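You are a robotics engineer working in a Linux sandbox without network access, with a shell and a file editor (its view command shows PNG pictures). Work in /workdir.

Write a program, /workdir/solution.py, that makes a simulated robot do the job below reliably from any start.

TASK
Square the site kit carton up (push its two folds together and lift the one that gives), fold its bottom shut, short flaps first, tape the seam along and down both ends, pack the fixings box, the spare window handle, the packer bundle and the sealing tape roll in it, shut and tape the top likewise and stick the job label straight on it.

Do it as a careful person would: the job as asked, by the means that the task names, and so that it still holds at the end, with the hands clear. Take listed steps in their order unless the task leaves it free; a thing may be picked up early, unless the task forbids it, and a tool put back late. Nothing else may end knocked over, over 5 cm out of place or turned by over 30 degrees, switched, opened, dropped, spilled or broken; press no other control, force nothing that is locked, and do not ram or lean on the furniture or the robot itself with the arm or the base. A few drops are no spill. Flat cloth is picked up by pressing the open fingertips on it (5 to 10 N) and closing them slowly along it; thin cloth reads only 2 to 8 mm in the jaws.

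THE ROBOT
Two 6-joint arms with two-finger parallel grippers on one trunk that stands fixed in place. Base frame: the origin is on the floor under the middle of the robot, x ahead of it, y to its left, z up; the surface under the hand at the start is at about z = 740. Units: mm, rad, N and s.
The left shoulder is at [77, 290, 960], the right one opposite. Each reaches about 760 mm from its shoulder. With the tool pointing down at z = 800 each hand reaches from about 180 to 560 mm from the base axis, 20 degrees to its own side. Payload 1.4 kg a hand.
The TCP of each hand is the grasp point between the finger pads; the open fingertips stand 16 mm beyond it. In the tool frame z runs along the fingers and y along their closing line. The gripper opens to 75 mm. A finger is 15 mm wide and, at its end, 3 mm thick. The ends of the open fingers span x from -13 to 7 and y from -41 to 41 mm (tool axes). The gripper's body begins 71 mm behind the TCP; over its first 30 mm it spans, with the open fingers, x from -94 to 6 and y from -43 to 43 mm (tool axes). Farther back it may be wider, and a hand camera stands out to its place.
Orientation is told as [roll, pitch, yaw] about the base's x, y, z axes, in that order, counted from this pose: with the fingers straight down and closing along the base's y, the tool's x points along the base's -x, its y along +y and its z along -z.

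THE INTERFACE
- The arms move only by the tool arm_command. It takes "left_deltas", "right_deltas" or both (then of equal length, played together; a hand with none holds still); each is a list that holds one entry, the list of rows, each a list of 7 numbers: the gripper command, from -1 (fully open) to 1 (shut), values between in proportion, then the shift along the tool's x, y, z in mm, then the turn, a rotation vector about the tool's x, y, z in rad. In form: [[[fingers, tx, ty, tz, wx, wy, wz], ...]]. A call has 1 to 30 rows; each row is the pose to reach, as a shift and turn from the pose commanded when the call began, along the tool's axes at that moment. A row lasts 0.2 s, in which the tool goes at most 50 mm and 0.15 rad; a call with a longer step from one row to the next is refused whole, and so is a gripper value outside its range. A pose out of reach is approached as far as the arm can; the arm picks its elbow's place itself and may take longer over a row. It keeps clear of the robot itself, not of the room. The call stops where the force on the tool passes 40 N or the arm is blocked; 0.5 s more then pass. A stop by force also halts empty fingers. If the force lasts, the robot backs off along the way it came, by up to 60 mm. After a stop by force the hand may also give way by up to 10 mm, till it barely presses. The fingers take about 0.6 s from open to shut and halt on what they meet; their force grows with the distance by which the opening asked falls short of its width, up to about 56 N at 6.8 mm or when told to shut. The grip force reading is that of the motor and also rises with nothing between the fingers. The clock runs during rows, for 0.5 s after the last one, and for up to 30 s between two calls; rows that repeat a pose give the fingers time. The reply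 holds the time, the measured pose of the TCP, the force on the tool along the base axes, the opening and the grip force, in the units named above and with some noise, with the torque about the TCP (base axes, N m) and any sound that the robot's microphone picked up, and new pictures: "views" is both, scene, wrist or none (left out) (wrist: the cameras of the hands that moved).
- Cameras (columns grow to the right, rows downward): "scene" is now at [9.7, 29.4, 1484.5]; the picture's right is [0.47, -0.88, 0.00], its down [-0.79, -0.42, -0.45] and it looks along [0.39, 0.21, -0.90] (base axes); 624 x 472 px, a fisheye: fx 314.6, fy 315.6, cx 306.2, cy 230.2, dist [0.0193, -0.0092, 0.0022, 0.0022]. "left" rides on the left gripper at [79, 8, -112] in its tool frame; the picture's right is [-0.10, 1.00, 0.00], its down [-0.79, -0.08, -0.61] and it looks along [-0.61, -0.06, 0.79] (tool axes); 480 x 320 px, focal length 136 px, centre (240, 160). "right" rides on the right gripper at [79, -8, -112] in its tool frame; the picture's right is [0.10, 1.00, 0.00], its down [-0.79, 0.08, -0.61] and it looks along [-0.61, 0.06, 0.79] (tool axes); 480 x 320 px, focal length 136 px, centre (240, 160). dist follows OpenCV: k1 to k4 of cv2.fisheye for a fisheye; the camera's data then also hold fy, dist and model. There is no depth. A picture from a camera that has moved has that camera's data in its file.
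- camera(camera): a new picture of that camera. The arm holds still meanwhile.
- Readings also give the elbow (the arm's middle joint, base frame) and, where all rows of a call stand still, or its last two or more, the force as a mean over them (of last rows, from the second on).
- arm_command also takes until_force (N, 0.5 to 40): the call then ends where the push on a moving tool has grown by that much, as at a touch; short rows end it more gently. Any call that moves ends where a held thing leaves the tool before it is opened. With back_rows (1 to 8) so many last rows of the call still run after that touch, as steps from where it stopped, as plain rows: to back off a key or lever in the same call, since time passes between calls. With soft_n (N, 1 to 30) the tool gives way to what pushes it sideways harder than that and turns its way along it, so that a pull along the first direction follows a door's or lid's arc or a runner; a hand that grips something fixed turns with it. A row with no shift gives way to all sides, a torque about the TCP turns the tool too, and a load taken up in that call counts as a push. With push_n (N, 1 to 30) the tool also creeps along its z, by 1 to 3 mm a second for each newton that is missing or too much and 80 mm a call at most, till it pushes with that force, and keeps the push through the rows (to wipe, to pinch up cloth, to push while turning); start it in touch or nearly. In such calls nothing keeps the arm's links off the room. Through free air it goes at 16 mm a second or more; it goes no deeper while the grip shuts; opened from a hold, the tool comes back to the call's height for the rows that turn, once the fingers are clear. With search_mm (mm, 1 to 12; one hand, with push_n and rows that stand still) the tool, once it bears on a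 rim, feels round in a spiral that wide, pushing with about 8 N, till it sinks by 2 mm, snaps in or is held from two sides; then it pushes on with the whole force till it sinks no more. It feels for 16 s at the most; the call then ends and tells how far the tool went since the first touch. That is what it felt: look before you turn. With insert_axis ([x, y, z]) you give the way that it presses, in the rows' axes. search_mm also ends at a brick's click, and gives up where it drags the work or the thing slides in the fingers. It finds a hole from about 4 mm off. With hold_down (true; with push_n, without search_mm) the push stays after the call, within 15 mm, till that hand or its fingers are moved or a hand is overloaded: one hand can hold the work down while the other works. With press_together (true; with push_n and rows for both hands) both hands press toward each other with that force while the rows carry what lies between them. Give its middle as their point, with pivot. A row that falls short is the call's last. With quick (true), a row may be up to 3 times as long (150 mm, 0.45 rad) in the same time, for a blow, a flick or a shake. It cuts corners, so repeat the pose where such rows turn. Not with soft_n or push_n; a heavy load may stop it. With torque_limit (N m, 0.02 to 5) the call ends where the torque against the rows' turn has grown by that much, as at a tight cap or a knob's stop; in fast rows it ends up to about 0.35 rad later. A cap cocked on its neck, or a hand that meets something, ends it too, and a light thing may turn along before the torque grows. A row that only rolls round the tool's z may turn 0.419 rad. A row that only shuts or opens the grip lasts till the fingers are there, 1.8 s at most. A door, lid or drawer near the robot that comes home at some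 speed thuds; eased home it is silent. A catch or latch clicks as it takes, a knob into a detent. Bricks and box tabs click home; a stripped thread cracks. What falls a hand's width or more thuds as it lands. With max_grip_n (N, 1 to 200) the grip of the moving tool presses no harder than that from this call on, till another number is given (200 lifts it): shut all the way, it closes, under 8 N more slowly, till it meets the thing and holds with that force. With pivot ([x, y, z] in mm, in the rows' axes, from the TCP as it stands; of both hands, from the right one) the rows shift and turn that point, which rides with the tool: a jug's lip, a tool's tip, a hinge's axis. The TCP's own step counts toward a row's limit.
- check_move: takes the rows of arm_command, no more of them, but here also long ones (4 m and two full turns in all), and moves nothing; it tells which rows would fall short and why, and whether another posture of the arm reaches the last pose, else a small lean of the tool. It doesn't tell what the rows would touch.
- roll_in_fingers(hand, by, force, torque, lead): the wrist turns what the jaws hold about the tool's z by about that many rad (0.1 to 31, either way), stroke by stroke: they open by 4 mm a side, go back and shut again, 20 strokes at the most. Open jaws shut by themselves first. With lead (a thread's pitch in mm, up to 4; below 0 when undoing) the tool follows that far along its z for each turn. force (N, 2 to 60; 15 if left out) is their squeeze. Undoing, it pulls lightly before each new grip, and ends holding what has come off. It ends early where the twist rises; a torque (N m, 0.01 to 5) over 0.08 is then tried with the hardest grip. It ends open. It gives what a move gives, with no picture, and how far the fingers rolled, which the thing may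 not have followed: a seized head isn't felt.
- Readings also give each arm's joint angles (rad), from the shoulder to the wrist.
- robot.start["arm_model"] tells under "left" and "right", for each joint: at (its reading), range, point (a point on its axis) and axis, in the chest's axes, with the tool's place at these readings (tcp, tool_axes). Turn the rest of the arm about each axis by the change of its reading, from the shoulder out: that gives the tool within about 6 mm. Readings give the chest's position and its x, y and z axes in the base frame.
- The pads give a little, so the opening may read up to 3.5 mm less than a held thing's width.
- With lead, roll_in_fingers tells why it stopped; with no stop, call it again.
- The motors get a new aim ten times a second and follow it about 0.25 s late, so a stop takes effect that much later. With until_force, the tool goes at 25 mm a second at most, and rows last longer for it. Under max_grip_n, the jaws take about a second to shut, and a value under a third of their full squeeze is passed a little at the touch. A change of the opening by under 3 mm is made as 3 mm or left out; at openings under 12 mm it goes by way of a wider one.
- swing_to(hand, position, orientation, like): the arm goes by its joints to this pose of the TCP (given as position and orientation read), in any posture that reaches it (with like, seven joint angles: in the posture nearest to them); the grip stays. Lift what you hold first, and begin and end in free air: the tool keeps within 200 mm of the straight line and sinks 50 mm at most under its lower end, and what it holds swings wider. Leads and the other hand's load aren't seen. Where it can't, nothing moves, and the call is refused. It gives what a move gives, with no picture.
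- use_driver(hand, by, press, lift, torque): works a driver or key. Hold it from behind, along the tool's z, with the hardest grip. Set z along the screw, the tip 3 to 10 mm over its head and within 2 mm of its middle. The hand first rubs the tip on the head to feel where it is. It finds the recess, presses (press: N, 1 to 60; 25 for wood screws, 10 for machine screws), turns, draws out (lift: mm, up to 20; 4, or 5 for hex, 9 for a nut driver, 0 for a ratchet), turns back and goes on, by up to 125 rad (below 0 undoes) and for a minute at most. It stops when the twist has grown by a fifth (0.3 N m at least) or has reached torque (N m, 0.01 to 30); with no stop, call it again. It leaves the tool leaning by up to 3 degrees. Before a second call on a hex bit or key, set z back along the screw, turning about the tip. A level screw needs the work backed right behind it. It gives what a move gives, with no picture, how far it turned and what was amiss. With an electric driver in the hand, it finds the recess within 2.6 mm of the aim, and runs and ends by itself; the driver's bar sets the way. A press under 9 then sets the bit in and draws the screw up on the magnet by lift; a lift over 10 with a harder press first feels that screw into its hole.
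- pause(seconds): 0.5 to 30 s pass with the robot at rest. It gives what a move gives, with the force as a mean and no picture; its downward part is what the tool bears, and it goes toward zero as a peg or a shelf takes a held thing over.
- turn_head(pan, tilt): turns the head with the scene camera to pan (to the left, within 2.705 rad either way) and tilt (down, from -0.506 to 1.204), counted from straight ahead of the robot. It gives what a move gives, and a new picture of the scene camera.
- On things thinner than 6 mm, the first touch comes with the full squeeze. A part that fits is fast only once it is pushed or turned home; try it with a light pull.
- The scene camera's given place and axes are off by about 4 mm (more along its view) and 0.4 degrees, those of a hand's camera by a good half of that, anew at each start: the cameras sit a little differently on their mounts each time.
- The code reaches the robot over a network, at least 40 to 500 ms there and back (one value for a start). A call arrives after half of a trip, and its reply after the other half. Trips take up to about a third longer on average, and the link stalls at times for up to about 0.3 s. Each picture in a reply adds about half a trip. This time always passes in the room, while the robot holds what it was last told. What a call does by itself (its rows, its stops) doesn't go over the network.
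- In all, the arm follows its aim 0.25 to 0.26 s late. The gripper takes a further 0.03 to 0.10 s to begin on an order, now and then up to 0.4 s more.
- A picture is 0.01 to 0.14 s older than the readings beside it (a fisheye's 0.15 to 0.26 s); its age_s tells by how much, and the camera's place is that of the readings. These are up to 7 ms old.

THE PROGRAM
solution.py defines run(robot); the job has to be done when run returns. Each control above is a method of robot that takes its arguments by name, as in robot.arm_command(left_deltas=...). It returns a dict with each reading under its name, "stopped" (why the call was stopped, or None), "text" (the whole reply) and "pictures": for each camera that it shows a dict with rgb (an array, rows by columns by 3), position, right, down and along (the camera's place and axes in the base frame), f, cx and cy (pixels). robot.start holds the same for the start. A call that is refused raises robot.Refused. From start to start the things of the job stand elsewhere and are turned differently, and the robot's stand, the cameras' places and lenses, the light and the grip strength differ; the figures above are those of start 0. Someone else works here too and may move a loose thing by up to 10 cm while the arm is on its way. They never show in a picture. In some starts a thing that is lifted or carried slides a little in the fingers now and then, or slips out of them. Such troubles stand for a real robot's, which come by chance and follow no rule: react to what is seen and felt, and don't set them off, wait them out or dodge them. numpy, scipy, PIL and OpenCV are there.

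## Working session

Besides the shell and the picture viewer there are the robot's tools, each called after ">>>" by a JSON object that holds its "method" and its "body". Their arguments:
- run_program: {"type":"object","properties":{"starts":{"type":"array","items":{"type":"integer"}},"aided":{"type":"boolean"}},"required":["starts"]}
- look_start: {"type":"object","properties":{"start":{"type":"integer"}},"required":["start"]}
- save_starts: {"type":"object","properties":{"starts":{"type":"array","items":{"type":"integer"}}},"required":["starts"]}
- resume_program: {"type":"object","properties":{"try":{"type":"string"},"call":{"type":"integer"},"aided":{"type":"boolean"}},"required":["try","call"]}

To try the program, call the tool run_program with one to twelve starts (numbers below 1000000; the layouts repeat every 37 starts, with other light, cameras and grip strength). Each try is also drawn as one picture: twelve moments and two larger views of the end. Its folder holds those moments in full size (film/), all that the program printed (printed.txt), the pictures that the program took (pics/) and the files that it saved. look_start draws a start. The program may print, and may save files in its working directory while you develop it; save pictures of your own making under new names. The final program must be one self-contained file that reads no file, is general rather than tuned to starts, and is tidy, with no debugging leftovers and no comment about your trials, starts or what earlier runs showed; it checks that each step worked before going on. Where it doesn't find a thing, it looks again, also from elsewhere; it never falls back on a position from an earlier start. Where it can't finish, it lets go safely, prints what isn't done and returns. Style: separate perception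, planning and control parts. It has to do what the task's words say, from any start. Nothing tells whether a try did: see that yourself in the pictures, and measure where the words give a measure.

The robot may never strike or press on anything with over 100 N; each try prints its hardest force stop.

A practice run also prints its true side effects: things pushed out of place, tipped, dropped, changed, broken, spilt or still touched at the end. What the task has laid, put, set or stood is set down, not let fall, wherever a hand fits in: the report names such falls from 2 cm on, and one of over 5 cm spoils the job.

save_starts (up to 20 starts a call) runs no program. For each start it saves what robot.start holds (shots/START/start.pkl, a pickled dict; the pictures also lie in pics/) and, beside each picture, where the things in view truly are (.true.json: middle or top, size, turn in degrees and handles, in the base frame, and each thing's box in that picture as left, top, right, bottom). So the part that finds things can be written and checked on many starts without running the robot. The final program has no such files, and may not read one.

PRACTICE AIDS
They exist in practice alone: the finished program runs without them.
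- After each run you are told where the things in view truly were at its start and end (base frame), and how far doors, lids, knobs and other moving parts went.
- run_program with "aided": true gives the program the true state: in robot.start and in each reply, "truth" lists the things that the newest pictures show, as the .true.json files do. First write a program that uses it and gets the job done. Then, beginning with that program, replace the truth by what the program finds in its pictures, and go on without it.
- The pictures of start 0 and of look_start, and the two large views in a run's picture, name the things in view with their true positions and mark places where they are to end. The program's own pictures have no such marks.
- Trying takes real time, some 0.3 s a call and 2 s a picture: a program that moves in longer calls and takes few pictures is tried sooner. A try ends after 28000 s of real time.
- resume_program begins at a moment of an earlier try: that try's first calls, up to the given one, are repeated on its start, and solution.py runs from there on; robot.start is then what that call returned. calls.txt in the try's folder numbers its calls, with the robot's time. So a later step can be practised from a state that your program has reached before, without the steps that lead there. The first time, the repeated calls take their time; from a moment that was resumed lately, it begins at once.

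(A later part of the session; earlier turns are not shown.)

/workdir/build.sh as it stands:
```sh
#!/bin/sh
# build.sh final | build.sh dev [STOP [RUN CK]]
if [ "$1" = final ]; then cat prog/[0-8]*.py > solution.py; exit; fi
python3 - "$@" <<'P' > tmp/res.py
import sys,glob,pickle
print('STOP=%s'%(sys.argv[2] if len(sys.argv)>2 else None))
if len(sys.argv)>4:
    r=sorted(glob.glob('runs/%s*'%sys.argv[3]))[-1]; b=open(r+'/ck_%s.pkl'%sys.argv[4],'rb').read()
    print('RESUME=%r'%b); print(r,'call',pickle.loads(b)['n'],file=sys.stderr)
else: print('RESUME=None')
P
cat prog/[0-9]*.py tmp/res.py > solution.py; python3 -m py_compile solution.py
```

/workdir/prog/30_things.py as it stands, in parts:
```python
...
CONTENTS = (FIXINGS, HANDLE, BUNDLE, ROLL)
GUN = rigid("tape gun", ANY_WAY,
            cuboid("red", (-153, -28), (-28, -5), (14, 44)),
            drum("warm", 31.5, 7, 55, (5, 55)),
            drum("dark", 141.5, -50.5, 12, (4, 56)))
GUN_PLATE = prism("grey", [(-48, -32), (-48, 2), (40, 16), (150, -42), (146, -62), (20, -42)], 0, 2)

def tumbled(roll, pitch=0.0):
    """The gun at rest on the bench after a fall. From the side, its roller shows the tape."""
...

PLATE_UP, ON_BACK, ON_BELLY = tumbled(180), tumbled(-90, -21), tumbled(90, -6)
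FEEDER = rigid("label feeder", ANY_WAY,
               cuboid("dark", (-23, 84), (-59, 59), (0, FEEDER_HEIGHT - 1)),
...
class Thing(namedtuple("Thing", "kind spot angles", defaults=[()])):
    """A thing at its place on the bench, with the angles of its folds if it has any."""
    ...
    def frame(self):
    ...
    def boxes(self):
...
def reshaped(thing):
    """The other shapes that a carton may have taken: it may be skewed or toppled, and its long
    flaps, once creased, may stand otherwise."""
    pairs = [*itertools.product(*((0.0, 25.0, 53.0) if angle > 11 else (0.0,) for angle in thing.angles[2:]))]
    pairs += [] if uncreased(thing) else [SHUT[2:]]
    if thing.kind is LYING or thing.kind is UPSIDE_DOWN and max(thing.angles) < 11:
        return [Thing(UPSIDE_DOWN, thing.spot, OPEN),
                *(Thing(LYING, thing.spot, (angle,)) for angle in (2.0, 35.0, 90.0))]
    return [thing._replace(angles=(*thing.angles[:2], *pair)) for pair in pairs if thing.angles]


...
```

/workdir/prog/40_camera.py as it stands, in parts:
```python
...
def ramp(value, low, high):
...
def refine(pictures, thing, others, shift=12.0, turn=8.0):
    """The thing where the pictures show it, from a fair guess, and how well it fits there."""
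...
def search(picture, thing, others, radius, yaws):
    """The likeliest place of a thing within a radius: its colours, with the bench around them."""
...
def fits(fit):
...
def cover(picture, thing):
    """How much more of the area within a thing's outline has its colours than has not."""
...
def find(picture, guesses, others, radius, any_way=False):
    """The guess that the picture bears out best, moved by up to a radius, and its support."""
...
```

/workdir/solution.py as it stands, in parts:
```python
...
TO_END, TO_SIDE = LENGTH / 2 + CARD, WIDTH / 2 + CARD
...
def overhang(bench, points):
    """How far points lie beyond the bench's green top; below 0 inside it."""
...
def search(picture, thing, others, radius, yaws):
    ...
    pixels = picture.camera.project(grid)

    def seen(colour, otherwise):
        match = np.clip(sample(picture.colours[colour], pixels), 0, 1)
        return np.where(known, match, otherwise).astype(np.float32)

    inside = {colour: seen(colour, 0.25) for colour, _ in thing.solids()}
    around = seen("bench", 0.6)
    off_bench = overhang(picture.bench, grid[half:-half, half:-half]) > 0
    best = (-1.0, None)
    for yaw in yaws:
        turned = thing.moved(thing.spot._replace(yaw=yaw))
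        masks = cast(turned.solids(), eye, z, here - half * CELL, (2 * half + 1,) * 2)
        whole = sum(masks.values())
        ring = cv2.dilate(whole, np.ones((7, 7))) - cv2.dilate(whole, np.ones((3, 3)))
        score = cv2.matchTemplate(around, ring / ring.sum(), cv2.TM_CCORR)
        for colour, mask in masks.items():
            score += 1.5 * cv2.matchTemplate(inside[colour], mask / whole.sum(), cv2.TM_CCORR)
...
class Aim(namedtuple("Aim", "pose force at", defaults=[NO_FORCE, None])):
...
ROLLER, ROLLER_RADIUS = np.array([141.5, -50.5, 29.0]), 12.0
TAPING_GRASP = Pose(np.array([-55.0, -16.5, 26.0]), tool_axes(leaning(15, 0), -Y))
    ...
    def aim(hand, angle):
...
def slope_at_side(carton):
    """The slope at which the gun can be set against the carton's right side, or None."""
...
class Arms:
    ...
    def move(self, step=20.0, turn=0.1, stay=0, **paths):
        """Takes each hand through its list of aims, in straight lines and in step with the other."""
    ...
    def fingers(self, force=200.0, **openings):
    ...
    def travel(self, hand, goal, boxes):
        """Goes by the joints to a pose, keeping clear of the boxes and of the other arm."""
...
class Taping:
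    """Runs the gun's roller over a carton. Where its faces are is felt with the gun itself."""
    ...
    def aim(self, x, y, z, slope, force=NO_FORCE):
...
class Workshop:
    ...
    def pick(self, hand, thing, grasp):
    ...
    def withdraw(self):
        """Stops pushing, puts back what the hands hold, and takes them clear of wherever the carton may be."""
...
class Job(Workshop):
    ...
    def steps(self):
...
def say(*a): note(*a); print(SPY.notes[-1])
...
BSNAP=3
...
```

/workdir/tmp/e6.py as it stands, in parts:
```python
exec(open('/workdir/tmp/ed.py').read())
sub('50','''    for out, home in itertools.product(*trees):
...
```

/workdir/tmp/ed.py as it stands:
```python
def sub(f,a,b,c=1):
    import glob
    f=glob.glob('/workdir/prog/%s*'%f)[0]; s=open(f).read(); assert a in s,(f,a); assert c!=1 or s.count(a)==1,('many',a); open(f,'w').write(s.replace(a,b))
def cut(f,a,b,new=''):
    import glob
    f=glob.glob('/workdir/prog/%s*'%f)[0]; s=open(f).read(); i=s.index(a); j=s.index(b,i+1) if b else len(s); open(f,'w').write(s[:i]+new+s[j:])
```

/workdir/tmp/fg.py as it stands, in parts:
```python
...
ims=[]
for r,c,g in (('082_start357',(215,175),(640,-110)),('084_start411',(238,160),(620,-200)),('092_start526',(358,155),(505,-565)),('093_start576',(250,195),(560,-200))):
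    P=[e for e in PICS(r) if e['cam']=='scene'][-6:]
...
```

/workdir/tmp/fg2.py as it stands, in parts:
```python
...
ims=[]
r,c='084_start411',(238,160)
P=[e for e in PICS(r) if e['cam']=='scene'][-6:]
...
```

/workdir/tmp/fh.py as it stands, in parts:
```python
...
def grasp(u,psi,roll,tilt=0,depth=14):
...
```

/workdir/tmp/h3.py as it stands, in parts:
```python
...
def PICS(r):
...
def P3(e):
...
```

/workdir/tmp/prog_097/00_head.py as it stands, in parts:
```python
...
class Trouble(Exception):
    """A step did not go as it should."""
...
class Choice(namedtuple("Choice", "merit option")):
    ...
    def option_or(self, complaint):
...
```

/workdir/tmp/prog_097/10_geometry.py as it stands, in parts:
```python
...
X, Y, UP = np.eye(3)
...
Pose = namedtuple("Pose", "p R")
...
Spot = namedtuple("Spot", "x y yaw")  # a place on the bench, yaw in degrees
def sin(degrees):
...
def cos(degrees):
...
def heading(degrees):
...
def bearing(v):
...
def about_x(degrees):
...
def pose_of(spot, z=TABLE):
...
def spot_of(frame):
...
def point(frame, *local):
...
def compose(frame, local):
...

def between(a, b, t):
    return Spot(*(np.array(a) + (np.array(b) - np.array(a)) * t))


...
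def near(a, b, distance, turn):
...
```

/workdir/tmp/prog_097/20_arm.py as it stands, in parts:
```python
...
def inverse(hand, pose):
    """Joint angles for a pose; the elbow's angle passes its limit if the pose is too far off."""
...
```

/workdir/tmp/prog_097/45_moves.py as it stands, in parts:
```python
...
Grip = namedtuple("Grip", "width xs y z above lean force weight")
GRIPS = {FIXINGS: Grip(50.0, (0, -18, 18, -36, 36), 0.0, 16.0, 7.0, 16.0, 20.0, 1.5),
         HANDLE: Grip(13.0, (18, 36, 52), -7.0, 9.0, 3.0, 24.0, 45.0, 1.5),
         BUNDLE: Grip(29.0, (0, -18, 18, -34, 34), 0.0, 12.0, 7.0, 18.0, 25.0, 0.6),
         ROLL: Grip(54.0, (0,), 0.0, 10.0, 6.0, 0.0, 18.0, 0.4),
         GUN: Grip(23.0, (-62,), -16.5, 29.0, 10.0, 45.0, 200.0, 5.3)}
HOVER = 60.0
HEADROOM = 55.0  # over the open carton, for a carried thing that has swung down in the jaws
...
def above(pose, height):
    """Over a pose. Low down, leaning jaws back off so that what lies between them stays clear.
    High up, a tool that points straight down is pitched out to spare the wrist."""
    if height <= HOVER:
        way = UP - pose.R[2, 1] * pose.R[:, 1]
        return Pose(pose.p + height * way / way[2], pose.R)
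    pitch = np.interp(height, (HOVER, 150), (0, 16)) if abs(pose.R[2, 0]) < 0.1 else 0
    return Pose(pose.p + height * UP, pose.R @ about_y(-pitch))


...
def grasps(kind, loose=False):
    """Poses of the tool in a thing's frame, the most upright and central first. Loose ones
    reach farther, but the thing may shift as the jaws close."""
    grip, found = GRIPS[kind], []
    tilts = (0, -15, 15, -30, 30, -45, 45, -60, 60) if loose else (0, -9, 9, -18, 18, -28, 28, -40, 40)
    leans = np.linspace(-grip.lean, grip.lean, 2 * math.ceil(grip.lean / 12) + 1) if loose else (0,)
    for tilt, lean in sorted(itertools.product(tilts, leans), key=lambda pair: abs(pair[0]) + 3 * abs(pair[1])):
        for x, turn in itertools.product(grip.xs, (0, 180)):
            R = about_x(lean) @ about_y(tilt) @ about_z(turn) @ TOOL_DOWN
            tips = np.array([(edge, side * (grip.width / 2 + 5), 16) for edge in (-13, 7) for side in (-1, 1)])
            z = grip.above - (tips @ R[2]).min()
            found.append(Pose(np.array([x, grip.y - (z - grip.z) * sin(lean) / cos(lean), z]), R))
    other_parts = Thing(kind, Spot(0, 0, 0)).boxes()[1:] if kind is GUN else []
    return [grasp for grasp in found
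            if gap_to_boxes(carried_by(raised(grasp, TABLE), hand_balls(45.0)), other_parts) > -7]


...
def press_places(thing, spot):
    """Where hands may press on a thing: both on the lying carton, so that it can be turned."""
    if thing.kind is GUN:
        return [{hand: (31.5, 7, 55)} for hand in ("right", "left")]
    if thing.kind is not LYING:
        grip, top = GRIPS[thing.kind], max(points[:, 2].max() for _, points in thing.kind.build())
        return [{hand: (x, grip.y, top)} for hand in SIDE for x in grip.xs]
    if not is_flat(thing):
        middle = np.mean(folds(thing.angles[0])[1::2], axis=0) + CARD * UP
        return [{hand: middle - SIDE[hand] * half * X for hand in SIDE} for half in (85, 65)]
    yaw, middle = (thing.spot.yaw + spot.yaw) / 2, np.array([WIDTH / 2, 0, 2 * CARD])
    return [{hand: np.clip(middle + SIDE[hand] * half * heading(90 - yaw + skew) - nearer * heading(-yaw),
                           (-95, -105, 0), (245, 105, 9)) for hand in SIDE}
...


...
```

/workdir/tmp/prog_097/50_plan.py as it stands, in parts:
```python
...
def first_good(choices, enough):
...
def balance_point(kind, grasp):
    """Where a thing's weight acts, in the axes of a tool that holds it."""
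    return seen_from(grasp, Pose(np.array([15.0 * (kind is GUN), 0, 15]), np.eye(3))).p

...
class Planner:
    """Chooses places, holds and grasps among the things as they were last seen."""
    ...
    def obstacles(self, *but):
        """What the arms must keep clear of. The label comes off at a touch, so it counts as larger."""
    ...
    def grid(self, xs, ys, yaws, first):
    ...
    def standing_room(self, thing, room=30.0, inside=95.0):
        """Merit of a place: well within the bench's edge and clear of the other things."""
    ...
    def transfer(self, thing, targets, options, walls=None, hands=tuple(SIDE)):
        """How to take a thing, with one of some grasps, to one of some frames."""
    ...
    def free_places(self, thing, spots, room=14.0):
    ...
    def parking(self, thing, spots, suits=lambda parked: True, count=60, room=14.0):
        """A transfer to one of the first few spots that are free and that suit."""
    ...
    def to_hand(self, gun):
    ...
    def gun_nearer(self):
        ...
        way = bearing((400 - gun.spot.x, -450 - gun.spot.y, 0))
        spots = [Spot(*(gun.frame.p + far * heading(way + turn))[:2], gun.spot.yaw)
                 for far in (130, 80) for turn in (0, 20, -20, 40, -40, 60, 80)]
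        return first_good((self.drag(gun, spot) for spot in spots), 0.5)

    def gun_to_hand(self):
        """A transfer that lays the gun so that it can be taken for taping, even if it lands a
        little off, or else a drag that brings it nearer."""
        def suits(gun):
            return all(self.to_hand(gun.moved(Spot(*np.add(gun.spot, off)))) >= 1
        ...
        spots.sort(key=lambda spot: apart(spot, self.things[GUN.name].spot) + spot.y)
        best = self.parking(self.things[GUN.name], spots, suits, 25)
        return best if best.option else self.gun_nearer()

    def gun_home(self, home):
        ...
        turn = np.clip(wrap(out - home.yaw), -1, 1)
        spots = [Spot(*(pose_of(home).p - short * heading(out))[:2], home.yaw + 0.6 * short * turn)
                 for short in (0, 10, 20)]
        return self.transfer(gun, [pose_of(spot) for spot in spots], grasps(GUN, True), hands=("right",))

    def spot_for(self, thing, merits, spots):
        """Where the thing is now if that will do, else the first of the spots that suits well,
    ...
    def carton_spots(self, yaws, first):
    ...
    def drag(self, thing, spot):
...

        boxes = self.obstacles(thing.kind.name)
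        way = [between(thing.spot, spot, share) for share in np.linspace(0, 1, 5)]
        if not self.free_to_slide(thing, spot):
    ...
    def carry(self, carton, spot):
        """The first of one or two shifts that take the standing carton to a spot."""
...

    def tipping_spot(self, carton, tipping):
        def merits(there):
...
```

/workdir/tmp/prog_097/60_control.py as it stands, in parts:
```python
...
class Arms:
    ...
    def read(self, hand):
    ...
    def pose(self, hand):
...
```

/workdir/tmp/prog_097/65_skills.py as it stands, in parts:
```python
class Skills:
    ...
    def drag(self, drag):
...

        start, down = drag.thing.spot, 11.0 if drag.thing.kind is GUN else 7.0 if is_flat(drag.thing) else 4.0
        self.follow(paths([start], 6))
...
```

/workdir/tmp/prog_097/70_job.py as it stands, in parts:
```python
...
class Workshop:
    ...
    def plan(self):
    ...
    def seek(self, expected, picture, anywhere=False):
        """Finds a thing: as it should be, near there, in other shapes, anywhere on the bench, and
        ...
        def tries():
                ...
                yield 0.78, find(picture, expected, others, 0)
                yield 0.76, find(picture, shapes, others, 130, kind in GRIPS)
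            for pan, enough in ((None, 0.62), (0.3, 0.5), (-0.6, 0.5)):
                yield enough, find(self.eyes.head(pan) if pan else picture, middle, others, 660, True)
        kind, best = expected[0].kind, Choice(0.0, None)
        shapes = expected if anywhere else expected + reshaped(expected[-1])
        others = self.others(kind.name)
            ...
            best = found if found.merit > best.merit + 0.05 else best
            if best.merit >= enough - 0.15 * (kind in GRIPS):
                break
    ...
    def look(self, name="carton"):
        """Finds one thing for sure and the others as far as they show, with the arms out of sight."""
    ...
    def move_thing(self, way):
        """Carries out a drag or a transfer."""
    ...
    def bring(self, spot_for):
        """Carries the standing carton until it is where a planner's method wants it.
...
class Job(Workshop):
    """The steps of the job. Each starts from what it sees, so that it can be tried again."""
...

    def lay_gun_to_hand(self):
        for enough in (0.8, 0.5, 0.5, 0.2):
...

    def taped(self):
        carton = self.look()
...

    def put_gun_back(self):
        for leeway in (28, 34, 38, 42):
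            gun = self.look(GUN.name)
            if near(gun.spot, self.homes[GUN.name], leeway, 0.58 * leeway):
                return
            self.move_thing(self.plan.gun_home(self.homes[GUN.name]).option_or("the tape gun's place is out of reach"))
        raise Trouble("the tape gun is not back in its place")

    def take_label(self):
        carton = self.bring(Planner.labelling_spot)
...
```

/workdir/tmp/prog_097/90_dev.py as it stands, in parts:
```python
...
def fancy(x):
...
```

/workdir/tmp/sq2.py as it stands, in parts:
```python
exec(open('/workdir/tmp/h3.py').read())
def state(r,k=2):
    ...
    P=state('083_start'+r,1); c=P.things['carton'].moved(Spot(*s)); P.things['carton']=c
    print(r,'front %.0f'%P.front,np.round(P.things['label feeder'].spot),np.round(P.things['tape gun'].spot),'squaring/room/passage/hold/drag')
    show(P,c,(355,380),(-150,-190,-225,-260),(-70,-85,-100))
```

View /workdir/tmp/m.png

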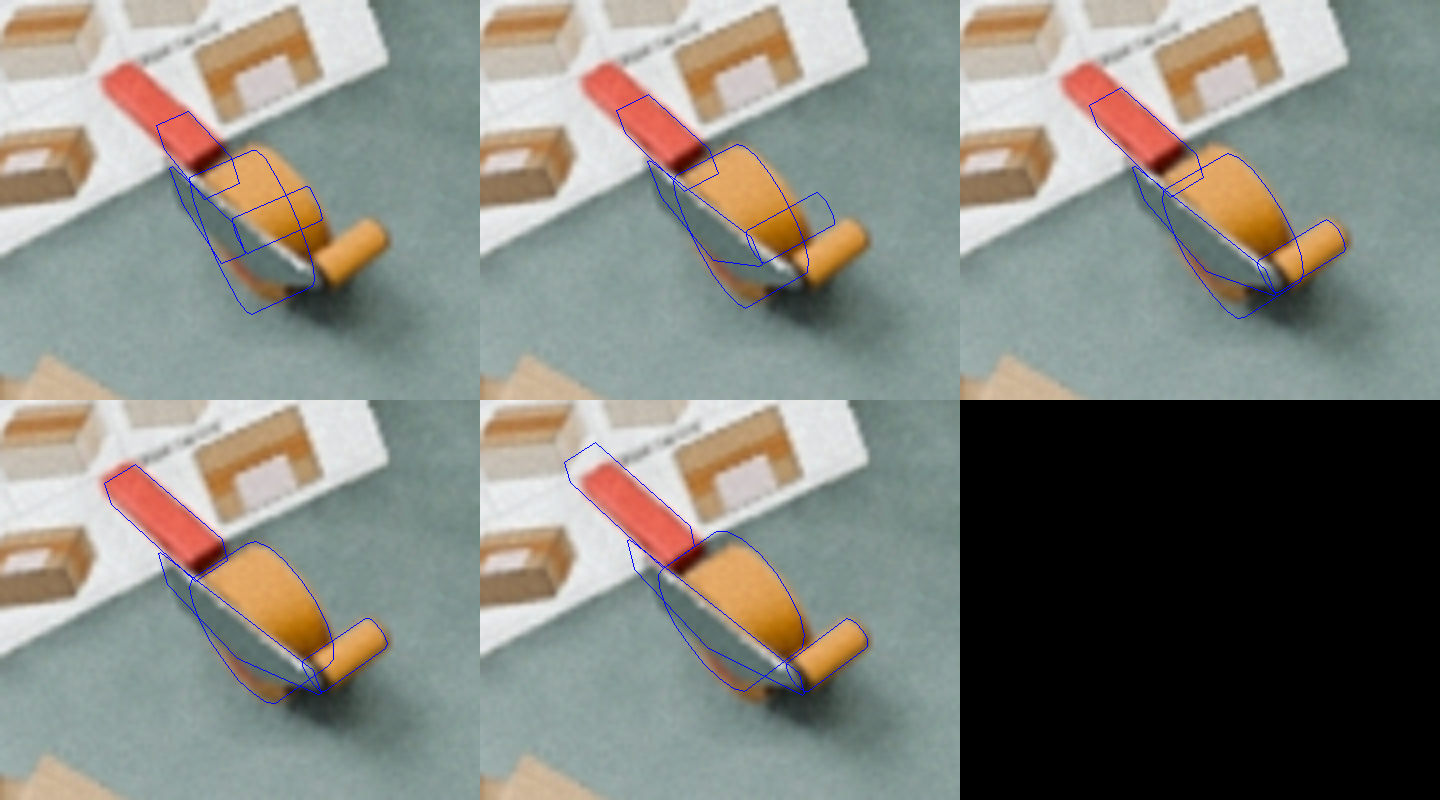

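```bash
cd /workdir && cat > tmp/e1.py <<'E'
exec(open('tmp/ed.py').read())
sub('30','''PLATE_UP, ON_BACK, ON_BELLY = tumbled(180), tumbled(-90, -21), tumbled(90, -6)
''','''PLATE_UP = tumbled(180)
ON_EDGE = (tumbled(-90, -21), tumbled(-90, -10), tumbled(-90), tumbled(90, -6))
GUN_POSES = (GUN, PLATE_UP, *ON_EDGE)
''')
sub('30','''[(-48, -32), (-48, 2), (40, 16), (150, -42), (146, -62), (20, -42)]''','''[(-48, -28), (-48, 8), (40, 16), (148, -42), (146, -60), (20, -40)]''')
sub('30','''    """The other shapes that a carton may have taken: it may be skewed or toppled, and its long
    flaps, once creased, may stand otherwise."""
''','''    """The other shapes that a thing may have taken. The gun may have tumbled. The carton may be
    skewed or toppled, and its long flaps, once creased, may stand otherwise."""
    if thing.kind in GUN_POSES:
        return [Thing(kind, thing.spot) for kind in GUN_POSES if kind is not thing.kind]
''')
sub('45','''         GUN: Grip(23.0, (-62,), -16.5, 29.0, 10.0, 45.0, 200.0, 5.3)}
''','''         GUN: Grip(23.0, (-62,), -16.5, 29.0, 10.0, 45.0, 200.0, 5.3),
         PLATE_UP: Grip(23.0, (-72,), 16.5, 27.0, 8.0, 0.0, 200.0, 5.3)}
ONTO_ITS_EDGE = Pose(61 * UP, about_x(80))  # how the gun is set down if it has lain plate up
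''')
sub('45','''        return Pose(pose.p + height * way / way[2], pose.R)
''','''        aside = way[:2] / max(way[2], math.hypot(*way[:2]) / 1.5)
        return Pose(pose.p + height * np.array([*aside, 1.0]), pose.R)
''')
sub('45',"boxes()[1:] if kind is GUN else []","boxes()[1:] if kind in GUN_POSES else []")
sub('45','''    if thing.kind is GUN:
        return [{hand: (31.5, 7, 55)} for hand in ("right", "left")]
''','''    if thing.kind in GUN_POSES:
        roll = thing.kind.build()[1].points
        x, y, _ = roll.mean(0) + 18 * Y * (thing.kind is PLATE_UP)
        return [{hand: (x, y, roll[:, 2].max())} for hand in ("right", "left")]
''')
sub('50',"15.0 * (kind is GUN)","15.0 * (kind in GUN_POSES)")
sub('50','''    def gun_to_hand(self):
        """A transfer that lays the gun so that it can be taken for taping, even if it lands a
        little off, or else a drag that brings it nearer."""
''','''    def gun_righted(self):
        """A gun that stands on its edge is pulled over onto its plate. One that lies plate up
        is first stood on its edge."""
        def leaves_room(parked):
            return self.standing_room(Thing(GUN, parked.spot._replace(
                **dict(zip("xy", point(parked.frame, 0, -90, 0)))))) >= 1

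        gun = self.things[GUN.name]
        if gun.kind in ON_EDGE:
            to_plate = gun.spot.yaw - 90 * np.sign(gun.kind.build()[1].points[0, 1])
            return first_good((self.drag(gun, stepped(gun.spot, to_plate + turn, 80 / cos(turn)))
                               for turn in (0, 20, -20, 40, -40)), 0.5)
        spots = self.grid(range(int(self.front) + 100, 520, 50), range(-560, -359, 50), range(-180, 180, 30),
                          Spot(400, -450, 0))
        places = filter(leaves_room, self.free_places(gun, spots, 40))
        return self.transfer(gun, [compose(parked.frame, ONTO_ITS_EDGE) for parked in places],
                             grasps(PLATE_UP, True), hands=("right",))

    def gun_to_hand(self):
        """A transfer that lays the gun so that it can be taken for taping, even if it lands a little off."""
''')
sub('50','''            return self.standing_room(Thing(GUN, parked.spot._replace(
                **dict(zip("xy", point(parked.frame, 0, -90, 0)))))) >= 1
''','''            return self.standing_room(Thing(GUN, stepped(parked.spot, parked.spot.yaw - 90, 90))) >= 1
''')
sub('50','''        best = self.parking(self.things[GUN.name], spots, suits, 25)
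        return best if best.option else self.gun_nearer()
''','''        return self.parking(self.things[GUN.name], spots, suits, 25)
''')
sub('50','''        spots = [Spot(*(gun.frame.p + far * heading(way + turn))[:2], gun.spot.yaw)
                 for far in (130, 80) for turn in (0, 20, -20, 40, -40, 60, 80)]
''','''        spots = [stepped(gun.spot, way + turn, far) for far in (130, 80) for turn in (0, 20, -20, 40, -40, 60, 80)]
''')
sub('50','''        spots = [Spot(*(pose_of(home).p - short * heading(out))[:2], home.yaw + 0.6 * short * turn)
                 for short in (0, 10, 20)]
''','''        spots = [stepped(home, out, -short)._replace(yaw=home.yaw + 0.6 * short * turn) for short in (0, 10, 20)]
''')
sub('10','''def between(a, b, t):''','''def stepped(spot, way, far):
    """The spot moved along a bearing."""
    return Spot(spot.x + far * cos(way), spot.y + far * sin(way), spot.yaw)


def between(a, b, t):''')
sub('50','''        boxes = self.obstacles(thing.kind.name)
        way = [between''','''        boxes = self.obstacles(thing.kind.name) + (thing.boxes()[2:3] if thing.kind in ON_EDGE else [])
        way = [between''')
sub('50','''    def tipping_spot(self, carton, tipping):''','''    def spot_off(self, carton, hidden):
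        """Well away from a place that the carton hides or crowds, and rather to its left."""
        def merits(there):
            yield ramp(abs(there.spot.y - hidden.y) + 0.4 * (hidden.x - there.spot.x), 100, 320)
            yield self.standing_room(there, inside=80.0)

        return self.spot_for(carton, merits, self.carton_spots((-10, -20), Spot(350, 160, -10)))

    def tipping_spot(self, carton, tipping):''')
sub('65',"11.0 if drag.thing.kind is GUN else","11.0 if drag.thing.kind in (GUN, PLATE_UP) else")
sub('70','''                yield 0.76, find(picture, shapes, others, 130, kind in GRIPS)
''','''                yield 0.76, find(picture, shapes, others, 130, small)
''')
sub('70','''        shapes = expected if anywhere''','''        small = kind in CONTENTS + GUN_POSES
        shapes = expected if anywhere''')
sub('70',"enough - 0.15 * (kind in GRIPS)","enough - 0.15 * small")
cut('70','    def lay_gun_to_hand(self):','    def taped(self):','''    def move_gun(self, planned):
        """Makes a planned move with the gun, else drags it nearer, else takes the carton away from it."""
        gun = self.things.get(GUN.name)
        way = gun and (planned(self.plan).option or self.plan.gun_nearer().option)
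        if way:
            return self.move_thing(way)
        hidden = gun.spot if gun else stepped(self.things["carton"].spot, 0, 200)
        self.bring(functools.partial(Planner.spot_off, hidden=hidden))

    def flat_gun(self):
        """Finds the gun, and gets it back onto its plate if it has tumbled."""
        for _ in range(7):
            try:
                if self.look(GUN.name).kind is GUN:
                    return self.things[GUN.name]
            except Unseen:
                if GUN.name in self.things:
                    self.lost.append(self.things.pop(GUN.name))
            self.move_gun(Planner.gun_righted)
        raise Trouble("the tape gun is not seen to lie flat")

    def lay_gun_to_hand(self):
        for enough in (0.8, 0.5, 0.5, 0.5, 0.2, 0.2):
            gun = self.flat_gun()
            if self.plan.to_hand(gun) > enough:
                return
            self.move_gun(Planner.gun_to_hand)
        raise Trouble("the tape gun can't be laid to hand")

''')
cut('70','    def put_gun_back(self):','    def take_label(self):','''    def put_gun_back(self):
        home = self.homes[GUN.name]
        for leeway in (28, 34, 38, 42, 42, 42):
            if near(self.flat_gun().spot, home, leeway, 0.58 * leeway):
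                return
            self.move_gun(functools.partial(Planner.gun_home, home=home))
        raise Trouble("the tape gun is not back in its place")

''')
E
python3 tmp/e1.py; grep -n "class Unseen" -A6 prog/*.py; cat tmp/sq2.py | head -20
cat > tmp/fg3.py <<'E'
exec(open('/workdir/tmp/h3.py').read())
class FE:
    def __init__(s,P): s.P=P
    def head(s,pan=None):
        want={None:-0.1,0.3:0.1,-0.6:-0.3}[pan]
        return P3(min(s.P[::-1],key=lambda e:abs(fancy(e['camera']).pose.R[1,2]-want)))
for r,g in (('082_start357',(560,-150)),('084_start411',(560,-200)),('092_start526',(505,-565)),('093_start576',(476,-232))):
    P=[e for e in PICS(r) if e['cam']=='scene'][-3:]
    j=Job.__new__(Job); j.things=fancy(P[0]['things']); j.bench=fancy(P[0]['bench']); j.eyes=FE(P); j.shunned=[]; j.things.pop('tape gun',None)
    t0=time.time()
    try: gun=j.seek([Thing(GUN,Spot(*g,0))],j.eyes.head())
    except Unseen: gun=None
    print(r,'carton',np.array(j.things['carton'].spot).round(),'feeder',np.array(j.things['label feeder'].spot).round(),gun and (GUN_POSES.index(gun.kind),np.array(gun.spot).round()),'%.1fs'%(time.time()-t0))
    if gun:
        j.things['tape gun']=gun
        for f in (Planner.gun_righted,Planner.gun_nearer):
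            t0=time.time(); c=f(j.plan); w=c.option
            print('   ',f.__name__,'%.2f'%c.merit,w and ((w.presses,np.array(w.spot).round()) if isinstance(w,Drag) else (w.grasp.R[:,2],np.array(spot_of(w.target)).round(),inverse('right',compose(w.target,w.grasp)))),'%.1fs'%(time.time()-t0))
    hid=gun.spot if gun else stepped(j.things['carton'].spot,0,200)
    t0=time.time(); s=j.plan.spot_off(j.things['carton'],hid); print('    off',np.array(s).round(),'%.2f'%j.plan.carry(j.things['carton'],s).merit,'%.1fs'%(time.time()-t0))
E
python3 tmp/fg3.py
```

```text
prog/00_head.py:28:class Unseen(Trouble):
prog/00_head.py-29-    def __init__(self, name):
prog/00_head.py-30-        super().__init__(f"the {name} is not seen")
prog/00_head.py-31-
prog/00_head.py-32-
prog/00_head.py-33-class Choice(namedtuple("Choice", "merit option")):
prog/00_head.py-34-    """The best option that was found, or None, and how good it is."""
exec(open('/workdir/tmp/h3.py').read())
def state(r,k=2):
    ck=CK(r,k); j=ck['job']; return Planner(j['bench'],dict(j['things']))
def show(P,c,xs,ys,yaws):
    boxes=P.obstacles('carton'); x0=max(355,int(P.front)+55)
    for yaw in yaws:
      for x in xs:
        o=''
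        for y in ys:
            t=c.moved(Spot(x,y,yaw)); tube=Thing(LYING,Spot(*point(t.frame,-42,0,0)[:2],yaw),(90.,))
            m=[merit(squaring_paths(t),boxes,room=15),P.standing_room(t._replace(angles=(125.,)),10),P.passage(tube,FlapHold(tube,ACROSS._replace(x=x0),1,0,0)),fit_flap_hold(tube,ASLANT,boxes).merit]
            m.append(P.drag(c,t.spot).merit)
            o+=' | %d '%y+' '.join('%4.1f'%np.clip(v,-9,9) for v in m)
        print(yaw,x,o)
if __name__=='__main__':
  for r,s in (('378',(378,-227,-69)),('401',(355,-74,-69)),('398',(384,-194,-102))):
    P=state('083_start'+r,1); c=P.things['carton'].moved(Spot(*s)); P.things['carton']=c
    print(r,'front %.0f'%P.front,np.round(P.things['label feeder'].spot),np.round(P.things['tape gun'].spot),'squaring/room/passage/hold/drag')
    show(P,c,(355,380),(-150,-190,-225,-260),(-70,-85,-100))
082_start357 carton [434. -30. -18.] feeder [629.  53.  22.] (5, array([ 367., -897.,   -3.])) 6.8s
    gun_righted 1.89 ([Press(hand='right', place=(np.float64(30.59574046122704), np.float64(-30.0), np.float64(112.52366939164204)), pitch=55, roll=-1.0)], array([ 371., -817.,   -3.])) 0.0s
    gun_nearer 1.89 ([Press(hand='right', place=(np.float64(30.59574046122704), np.float64(-30.0), np.float64(112.52366939164204)), pitch=55, roll=-1.0)], array([ 377., -768.,   -3.])) 0.0s
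    off [345 160 -10] 0.87 0.0s
084_start411 carton [467.  50. -49.] feeder [602. 115. -24.] (4, array([ 641., -194., -171.])) 1.9s
    gun_righted 2.98 ([Press(hand='right', place=(np.float64(31.5), np.float64(30.0), np.float64(108.32885283134289)), pitch=22, roll=-1.0)], array([ 628., -115., -171.])) 0.0s
    gun_nearer 1.54 ([Press(hand='right', place=(np.float64(31.5), np.float64(30.0), np.float64(108.32885283134289)), pitch=22, roll=-1.0)], array([ 552., -288., -171.])) 0.0s
    off [345 160 -10] 0.00 1.8s
092_start526 carton [421. 121. -18.] feeder [612. -79. 168.] (1, array([ 508., -559.,  152.])) 1.9s
    gun_righted 1.37 (array([-0.5,  0. , -0.9]), array([ 414., -460., -180.]), array([ 0.1,  0.9,  2.1, -1.2,  2.7, -1.2])) 1.1s
    gun_nearer 3.85 ([Press(hand='right', place=(np.float64(31.5), np.float64(10.999999999999993), np.float64(51.000000000000014)), pitch=10, roll=-1.0)], array([ 416., -466.,  152.])) 0.0s
    off [421. 121. -18.] 1.36 0.0s
093_start576 carton [424. -46. -19.] feeder [566. 186.  15.] (2, array([ 531., -154., -156.])) 6.9s
    gun_righted 0.00 None 0.1s
    gun_nearer 0.76 ([Press(hand='right', place=(np.float64(31.91635908147895), np.float64(30.0), np.float64(109.23878030587406)), pitch=10, roll=1.0)], array([ 522., -284., -156.])) 0.1s
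    off [345 120 -10] 0.70 0.1s
```

```bash
cd /workdir && cat > tmp/e1.py <<'E'
exec(open('tmp/ed.py').read())
cut('70','    def move_gun(self, planned):','    def flat_gun(self):','''    def move_gun(self, planned):
        """Makes a planned move with the gun, else takes the carton away from it, else drags it nearer."""
        gun, carton = self.things.get(GUN.name), self.things["carton"]
        way = gun and planned(self.plan).option
        away = functools.partial(Planner.spot_off, hidden=gun.spot if gun else stepped(carton.spot, 0, 200))
        if way or away(self.plan, carton) == carton.spot:
            self.move_thing(way or self.plan.gun_nearer().option_or("the tape gun is out of reach"))
        else:
            self.bring(away)

''')
E
python3 tmp/e1.py; cat > tmp/fg4.py <<'E'
# false positives: search all gun poses anywhere, in pictures where the gun is in the hand / or flat
exec(open('/workdir/tmp/h3.py').read())
def trial(r,e,tag):
    p=P3(e); th=fancy(e['things']); b=fancy(e['bench']); others=[t for n,t in th.items() if n!='tape gun']; o=''
    for i,k in enumerate(GUN_POSES):
        t=Thing(k,Spot(b.spot.x-80,b.spot.y,0))
        for reach in (660,40): t,sc=search(p,t,others,reach,k.yaws)
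        t,fit=refine([p],t,others)
        o+=' | %d (%d,%d) s%.2f f%.2f n%d c%d'%(i,t.spot.x,t.spot.y,sc,fit.support,fit.points,cover(p,t)) if fits(fit) else ''
    print(r[4:],e['n'],tag,o)
for r in ('082_start357','084_start411','092_start526','093_start576'):
    for e in [e for e in PICS(r) if e['cam']=='scene'][-3:]: trial(r,e,'fallen')
for r in ('093_start559','093_start570','093_start572','093_start579','093_start580','093_start583','093_start585','093_start586'):
    P=[e for e in PICS(r) if e['cam']=='scene']
    e=P[-1]; trial(r,e,str(np.array(fancy(e['things'])['tape gun'].spot).round()))
E
python3 tmp/fg4.py
```

```text
start357 366 fallen  | 5 (367,-897) s0.67 f0.59 n27 c1367
start357 368 fallen 
start357 370 fallen  | 5 (411,-894) s0.67 f0.61 n27 c1372
start411 784 fallen  | 3 (621,-198) s0.71 f0.59 n85 c700 | 4 (640,-193) s0.68 f0.85 n93 c948
start411 786 fallen  | 3 (619,-198) s0.69 f0.62 n87 c662 | 4 (639,-193) s0.67 f0.85 n92 c913
start411 788 fallen  | 3 (621,-198) s0.69 f0.64 n85 c650 | 4 (641,-194) s0.66 f0.82 n94 c892 | 5 (389,-849) s0.66 f0.62 n27 c1315
start526 1124 fallen  | 1 (506,-558) s0.87 f0.69 n106 c1085
start526 1126 fallen  | 1 (506,-558) s0.85 f0.67 n107 c1107
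start526 1128 fallen  | 1 (509,-558) s0.89 f0.70 n106 c1072
start576 383 fallen  | 2 (530,-154) s0.74 f0.93 n59 c713
start576 385 fallen 
start576 387 fallen  | 2 (531,-155) s0.74 f0.96 n55 c659
start559 899 [ 441. -555.   12.]  | 0 (439,-553) s0.84 f0.77 n115 c1034 | 3 (438,-557) s0.78 f0.55 n129 c910
start570 1000 [ 612. -605.   11.]  | 0 (597,-604) s0.86 f0.79 n98 c1080
start572 966 [ 578. -527.   11.]  | 0 (569,-523) s0.87 f0.77 n104 c1057 | 2 (572,-532) s0.79 f0.51 n131 c896 | 3 (562,-528) s0.79 f0.52 n124 c906
start579 924 [ 580. -574.  -18.]  | 0 (567,-573) s0.79 f0.84 n88 c974
start580 936 [ 456. -625.   -2.]  | 0 (453,-626) s0.82 f0.78 n104 c1075 | 2 (454,-635) s0.78 f0.51 n128 c995 | 3 (445,-630) s0.77 f0.53 n123 c983
start583 988 [ 472. -617.   27.]  | 0 (457,-620) s0.76 f0.71 n114 c1061
start585 984 [ 581. -544.   -4.]  | 0 (570,-540) s0.81 f0.79 n95 c1018 | 3 (557,-551) s0.76 f0.50 n116 c928
start586 1030 [ 481. -508.   22.]  | 0 (476,-511) s0.85 f0.78 n116 c1021 | 3 (477,-514) s0.80 f0.53 n129 c913
```

```bash
cd /workdir && cat > tmp/e1.py <<'E'
exec(open('tmp/ed.py').read())
sub('40','''    off_bench = overhang(picture.bench, grid[half:-half, half:-half]) > 0
''','''    off_bench = overhang(picture.bench, grid[half:-half, half:-half]) > -75 * (thing.kind in GUN_POSES[1:])
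''')
E
python3 tmp/e1.py; python3 tmp/fg3.py | cut -c1-200 | grep start
cat > tmp/exp_drop.py <<'E'
def dev_steps(job):
    rng=np.random.default_rng(int(job.arms.reply['right_position'][0]*10))
    def drop(n):
        A=job.arms; job.lay_gun_to_hand(); carton=job.bring(Planner.taping_spot)
        job.pick('right',job.things[GUN.name],TAPING_GRASP); T=Taping(A,carton)
        slope,side=slope_at_side(carton),-TO_SIDE-ROLLER[2]
        aims=[T.aim(80,side-30,20,slope or 80),T.aim(T.END+20,0,15,85),T.aim(60,side-60,0,slope or 70),T.aim(T.END+25,0,-40,88),T.aim(0,side-130,-30,50)]
        k=int(rng.integers(len(aims))); A.travel('right',(aims[k] if k!=3 else aims[1]).pose,job.boxes())
        if k==3: A.move(right=[aims[3]])
        with contextlib.suppress(Trouble): A.fingers(right=34.)
        job.withdraw(); say('dropped',n,'aim',k)
    def recover():
        g=job.flat_gun(); say('flat',np.array(g.spot).round())
    s=job.steps()[:6]
    for n in range(4): s+=[('drop',functools.partial(drop,n)),('recover',recover)]
    return s+[('back',job.put_gun_back)]
_mg=Job.move_gun
def mg(self,planned):
    g=self.things.get(GUN.name); say('move_gun',getattr(planned,'__name__','home'),g and (GUN_POSES.index(g.kind),np.array(g.spot).round().tolist()))
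    return _mg(self,planned)
Job.move_gun=mg
SNAP=BSNAP=0
E
./build.sh dev; cat tmp/exp_drop.py >> solution.py; python3 -m py_compile solution.py; ls tmp/*.py | tr '\n' ' '
```

```text
082_start357 carton [434. -30. -18.] feeder [629.  53.  22.] None 15.3s
084_start411 carton [467.  50. -49.] feeder [602. 115. -24.] (4, array([ 641., -194., -171.])) 1.7s
092_start526 carton [421. 121. -18.] feeder [612. -79. 168.] (1, array([ 508., -559.,  152.])) 1.7s
093_start576 carton [424. -46. -19.] feeder [566. 186.  15.] (2, array([ 531., -154., -156.])) 6.5s
tmp/95_base.py tmp/95_normal.py tmp/a.py tmp/a1.py tmp/a2.py tmp/a3.py tmp/a4.py tmp/a5.py tmp/a6.py tmp/a7.py tmp/b.py tmp/b1.py tmp/b2.py tmp/b3.py tmp/b4.py tmp/body.py tmp/body2.py tmp/calib.py tmp/cam.py tmp/col.py tmp/d327.py tmp/dbg33.py tmp/dp.py tmp/e.py tmp/e1.py tmp/e2.py tmp/e3.py tmp/e4.py tmp/e5.py tmp/e6.py tmp/ed.py tmp/edge.py tmp/elb.py tmp/err.py tmp/err2.py tmp/ev.py tmp/exp_block.py tmp/exp_drop.py tmp/exp_err.py tmp/f.py tmp/felt.py tmp/fg.py tmp/fg2.py tmp/fg3.py tmp/fg4.py tmp/fh.py tmp/fixlay.py tmp/g1.py tmp/g2.py tmp/gun.py tmp/h2.py tmp/h3.py tmp/h4.py tmp/h5.py tmp/hd.py tmp/hov.py tmp/lab.py tmp/lag.py tmp/lid.py tmp/mklay.py tmp/mv.py tmp/off.py tmp/p1.py tmp/p2.py tmp/p3.py tmp/p4.py tmp/p5.py tmp/pl.py tmp/probe.py tmp/pth.py tmp/q.py tmp/qq.py tmp/rel.py tmp/res.py tmp/s1.py tmp/s2.py tmp/s3.py tmp/sf.py tmp/sk.py tmp/sk2.py tmp/slid.py tmp/slips.py tmp/sq.py tmp/sq2.py tmp/sq3.py tmp/sq4.py tmp/sq5.py tmp/sqstat.py tmp/st563.py tmp/stops.py tmp/sv.py tmp/sw.py tmp/t.py tmp/t1.py tmp/t2.py tmp/t3.py tmp/t33.py tmp/t4.py tmp/t5.py tmp/t6.py tmp/tr.py tmp/trav.py tmp/trav2.py tmp/trav3.py tmp/trav4.py tmp/trav5.py tmp/v.py tmp/z.py 
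```

>>> {"method": "run_program", "body": {"starts": [592,594,596,598,602,605,608,610,612,615,618,622]}}

```text
start 592: the program ran to its end; ended at 885 s after 330 calls; force stops 0; side effects: none; picture: runs/098_start592/film.png
truly, at the start (base frame, mm): fixings box middle [465.0, 310.0, 756.0], turned -94.0 degrees; site kit carton inside top [445.0, -188.0, 818.0], turned -76.0 degrees; spare window handle middle [479.0, 86.0, 749.0], turned -72.0 degrees; packer bundle middle [347.0, 34.0, 752.0], turned -8.0 degrees; sealing tape roll middle [350.0, 180.0, 750.0], turned 130.0 degrees; job label middle [600.0, 109.0, 815.0], turned -117.0 degrees; site kit carton left bottom flap middle [397.0, -163.0, 748.0], turned to 0.0 degrees (shut 90.0, open 0.0); site kit carton front bottom flap middle [402.0, -198.0, 742.0], turned to 0.0 degrees (shut 90.0, open 0.0); site kit carton left wall middle [477.0, -143.0, 748.0], turned to 2.0 degrees (shut 90.0, open 0.0); site kit carton back bottom flap middle [439.0, -344.0, 751.0], turned to 0.0 degrees (shut 90.0, open 0.0); site kit carton left top flap middle [557.0, -123.0, 748.0], turned to 0.0 degrees (shut 90.0, open 0.0); site kit carton back wall middle [522.0, -323.0, 751.0], turned to 178.0 degrees (shut 90.0, open 0.0); site kit carton back top flap middle [606.0, -301.0, 751.0], turned to 0.0 degrees (shut 90.0, open 0.0); label feeder middle [623.0, 97.0, 777.0], turned -117.0 degrees
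truly, at the end (base frame, mm): site kit carton middle [394.0, -111.0, 864.0], turned -19.0 degrees; fixings box middle [465.0, 310.0, 756.0], turned -94.0 degrees; site kit carton inside top [420.0, -39.0, 906.0], turned -19.0 degrees; spare window handle middle [345.0, 405.0, 749.0], turned 7.0 degrees; packer bundle middle [323.0, 338.0, 752.0], turned 3.0 degrees; sealing tape roll middle [347.0, 269.0, 750.0], turned 127.0 degrees; job label middle [600.0, 109.0, 815.0], turned -117.0 degrees; red tape gun middle [416.0, -508.0, 789.0], turned 112.0 degrees; site kit carton front top flap middle [394.0, -111.0, 778.0], turned to 0.0 degrees (shut 90.0, open 0.0); site kit carton front bottom flap middle [404.0, -84.0, 938.0], turned to 47.5 degrees (shut 90.0, open 0.0); site kit carton right bottom flap middle [489.0, -63.0, 910.0], turned to 87.8 degrees (shut 90.0, open 0.0); site kit carton right top flap middle [525.0, -76.0, 782.0], turned to -0.0 degrees (shut 90.0, open 0.0)
truly, parts that move: site kit carton left bottom flap turns from 90 (shut) to 0 (open) degrees: 0 at the start, 0 to 148.2 on the way, 89.7 at the end; site kit carton front bottom flap turns from 90 (shut) to 0 (open) degrees: 0 at the start, -0.2 to 81.7 on the way, 47.5 at the end; site kit carton left wall turns from 90 (shut) to 0 (open) degrees: 2 at the start, 2 to 135 on the way, 90 at the end; site kit carton back bottom flap turns from 90 (shut) to 0 (open) degrees: 0 at the start, -8.3 to 87 on the way, 50.9 at the end; site kit carton left top flap turns from 90 (shut) to 0 (open) degrees: 0 at the start, 0 to 0.1 on the way, 0.1 at the end; site kit carton back wall turns from 90 (shut) to 0 (open) degrees: 178 at the start, 45 to 178 on the way, 90 at the end; site kit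 carton back top flap turns from 90 (shut) to 0 (open) degrees: 0 at the start, 0 to 2.8 on the way, 2 at the end; site kit carton front top flap turns from 90 (shut) to 0 (open) degrees: 0 at the start, 0 to 4.8 on the way, 0 at the end
#261 move_gun gun_to_hand (0, [520.0, -570.0, -8.0])
#302 dropped 0 aim 0
#303 move_gun gun_righted (1, [541.0, -278.0, 164.0])
#327 move_gun gun_righted (2, [443.0, -494.0, 112.0])
#330 FAILED in 7 recover IndexError('list index out of range')
    if isinstance(x,Kind): return ('#kind',[k for k,v in ALLKINDS.items() if v is x][0])

start 594: the program ran to its end; ended at 948 s after 375 calls; force stops 0; side effects: none; picture: runs/098_start594/film.png
truly, at the start (base frame, mm): site kit carton middle [487.0, -290.0, 742.0], turned -106.0 degrees; fixings box middle [452.0, -3.0, 756.0], turned 96.0 degrees; site kit carton inside top [446.0, -278.0, 818.0], turned -106.0 degrees; spare window handle middle [436.0, 196.0, 749.0], turned -125.0 degrees; packer bundle middle [585.0, -119.0, 752.0], turned -153.0 degrees; sealing tape roll middle [341.0, -33.0, 750.0], turned -51.0 degrees; job label middle [633.0, 48.0, 815.0], turned -55.0 degrees; site kit carton front bottom flap middle [404.0, -266.0, 742.0], turned to 0.0 degrees (shut 90.0, open 0.0); site kit carton back bottom flap middle [362.0, -410.0, 751.0], turned to 0.0 degrees (shut 90.0, open 0.0); site kit carton left bottom flap middle [418.0, -233.0, 748.0], turned to 0.0 degrees (shut 90.0, open 0.0); site kit carton back wall middle [445.0, -434.0, 751.0], turned to 178.0 degrees (shut 90.0, open 0.0); site kit carton left wall middle [497.0, -256.0, 748.0], turned to 2.0 degrees (shut 90.0, open 0.0); site kit carton left top flap middle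 [576.0, -279.0, 748.0], turned to 0.0 degrees (shut 90.0, open 0.0); site kit carton back top flap middle [528.0, -458.0, 751.0], turned to 0.0 degrees (shut 90.0, open 0.0); red tape gun middle [433.0, -625.0, 769.0], turned 9.0 degrees
truly, at the end (base frame, mm): site kit carton middle [284.0, -79.0, 864.0], turned -21.0 degrees; fixings box middle [320.0, 332.0, 756.0], turned -177.0 degrees; site kit carton inside top [312.0, -8.0, 906.0], turned -21.0 degrees; spare window handle middle [457.0, 342.0, 749.0], turned 2.0 degrees; packer bundle middle [334.0, 206.0, 752.0], turned 170.0 degrees; sealing tape roll middle [416.0, 275.0, 750.0], turned -52.0 degrees; job label middle [633.0, 48.0, 815.0], turned -55.0 degrees; red tape gun middle [296.0, -650.0, 767.0], turned 154.0 degrees
truly, parts that move: site kit carton front bottom flap turns from 90 (shut) to 0 (open) degrees: 0 at the start, -1.7 to 83.6 on the way, 48.3 at the end; site kit carton back bottom flap turns from 90 (shut) to 0 (open) degrees: 0 at the start, -8.7 to 85.5 on the way, 49.6 at the end; site kit carton left bottom flap turns from 90 (shut) to 0 (open) degrees: 0 at the start, 0 to 146 on the way, 88.7 at the end; site kit carton back wall turns from 90 (shut) to 0 (open) degrees: 178 at the start, 45 to 178 on the way, 92.6 at the end; site kit carton left wall turns from 90 (shut) to 0 (open) degrees: 2 at the start, 2 to 135 on the way, 87.4 at the end; site kit carton left top flap turns from 90 (shut) to 0 (open) degrees: 0 at the start, 0 to 1.3 on the way, 1.2 at the end; site kit carton back top flap turns from 90 (shut) to 0 (open) degrees: 0 at the start, 0 to 2.4 on the way, 1.4 at the end; site kit carton front top flap turns from 90 (shut) to 0 (open) degrees: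 0 at the start, -0.3 to 1.6 on the way, -0.3 at the end
#303 move_gun gun_to_hand (0, [430.0, -624.0, 9.0])
#346 dropped 0 aim 1
#347 move_gun gun_righted (1, [545.0, -264.0, 112.0])
#372 move_gun gun_righted (2, [323.0, -609.0, 135.0])
#375 FAILED in 7 recover IndexError('list index out of range')
    if isinstance(x,Kind): return ('#kind',[k for k,v in ALLKINDS.items() if v is x][0])

start 596: the program ran to its end; ended at 865 s after 349 calls; force stops 0; side effects: none; picture: runs/098_start596/film.png
truly, at the start (base frame, mm): site kit carton middle [527.0, -119.0, 742.0], turned -83.0 degrees; fixings box middle [346.0, 26.0, 756.0], turned 19.0 degrees; site kit carton inside top [485.0, -124.0, 818.0], turned -83.0 degrees; spare window handle middle [453.0, 103.0, 749.0], turned -98.0 degrees; packer bundle middle [586.0, 239.0, 752.0], turned -13.0 degrees; sealing tape roll middle [355.0, 289.0, 750.0], turned 1.0 degrees; job label middle [600.0, 111.0, 815.0], turned -115.0 degrees; site kit carton left bottom flap middle [441.0, -94.0, 748.0], turned to 0.0 degrees (shut 90.0, open 0.0); site kit carton front bottom flap middle [441.0, -129.0, 742.0], turned to 0.0 degrees (shut 90.0, open 0.0); site kit carton left wall middle [523.0, -84.0, 748.0], turned to 2.0 degrees (shut 90.0, open 0.0); site kit carton back bottom flap middle [459.0, -278.0, 751.0], turned to 0.0 degrees (shut 90.0, open 0.0); site kit carton back wall middle [545.0, -268.0, 751.0], turned to 178.0 degrees (shut 90.0, open 0.0); site kit carton left top flap middle [605.0, -74.0, 748.0], turned to 0.0 degrees (shut 90.0, open 0.0); site kit carton back top flap middle [631.0, -258.0, 751.0], turned to 0.0 degrees (shut 90.0, open 0.0); label feeder middle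 [624.0, 100.0, 777.0], turned -115.0 degrees
truly, at the end (base frame, mm): site kit carton middle [395.0, -113.0, 864.0], turned -18.0 degrees; fixings box middle [336.0, 400.0, 756.0], turned 10.0 degrees; site kit carton inside top [419.0, -41.0, 906.0], turned -18.0 degrees; spare window handle middle [482.0, 406.0, 749.0], turned 7.0 degrees; packer bundle middle [455.0, 336.0, 752.0], turned 3.0 degrees; sealing tape roll middle [355.0, 289.0, 750.0], turned 1.0 degrees; job label middle [600.0, 111.0, 815.0], turned -115.0 degrees; red tape gun middle [285.0, -661.0, 767.0], turned 159.0 degrees
truly, parts that move: site kit carton left bottom flap turns from 90 (shut) to 0 (open) degrees: 0 at the start, 0 to 143.8 on the way, 87.8 at the end; site kit carton front bottom flap turns from 90 (shut) to 0 (open) degrees: 0 at the start, -1.7 to 83 on the way, 48.3 at the end; site kit carton left wall turns from 90 (shut) to 0 (open) degrees: 2 at the start, 2 to 134.4 on the way, 88.8 at the end; site kit carton back bottom flap turns from 90 (shut) to 0 (open) degrees: 0 at the start, -8.5 to 85.6 on the way, 50 at the end; site kit carton back wall turns from 90 (shut) to 0 (open) degrees: 178 at the start, 45.6 to 178 on the way, 91.2 at the end; site kit carton left top flap turns from 90 (shut) to 0 (open) degrees: 0 at the start, 0 to 1.4 on the way, 1.3 at the end; site kit carton back top flap turns from 90 (shut) to 0 (open) degrees: 0 at the start, 0 to 3.1 on the way, 2 at the end; site kit carton front top flap turns from 90 (shut) to 0 (open) degrees: 0 at the start, -0.4 to 4.9 on the way, -0.3 at the end
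#263 move_gun gun_to_hand (0, [436.0, -554.0, 12.0])
#307 dropped 0 aim 4
#308 move_gun gun_righted (1, [584.0, -496.0, 142.0])
#322 move_gun gun_righted (1, [470.0, -464.0, 141.0])
#346 move_gun gun_righted (2, [324.0, -614.0, 139.0])
#349 FAILED in 7 recover IndexError('list index out of range')
    if isinstance(x,Kind): return ('#kind',[k for k,v in ALLKINDS.items() if v is x][0])

start 598: the program ran to its end; ended at 3429 s after 1059 calls; force stops 0; side effects: site gun on the floor; picture: runs/098_start598/film.png
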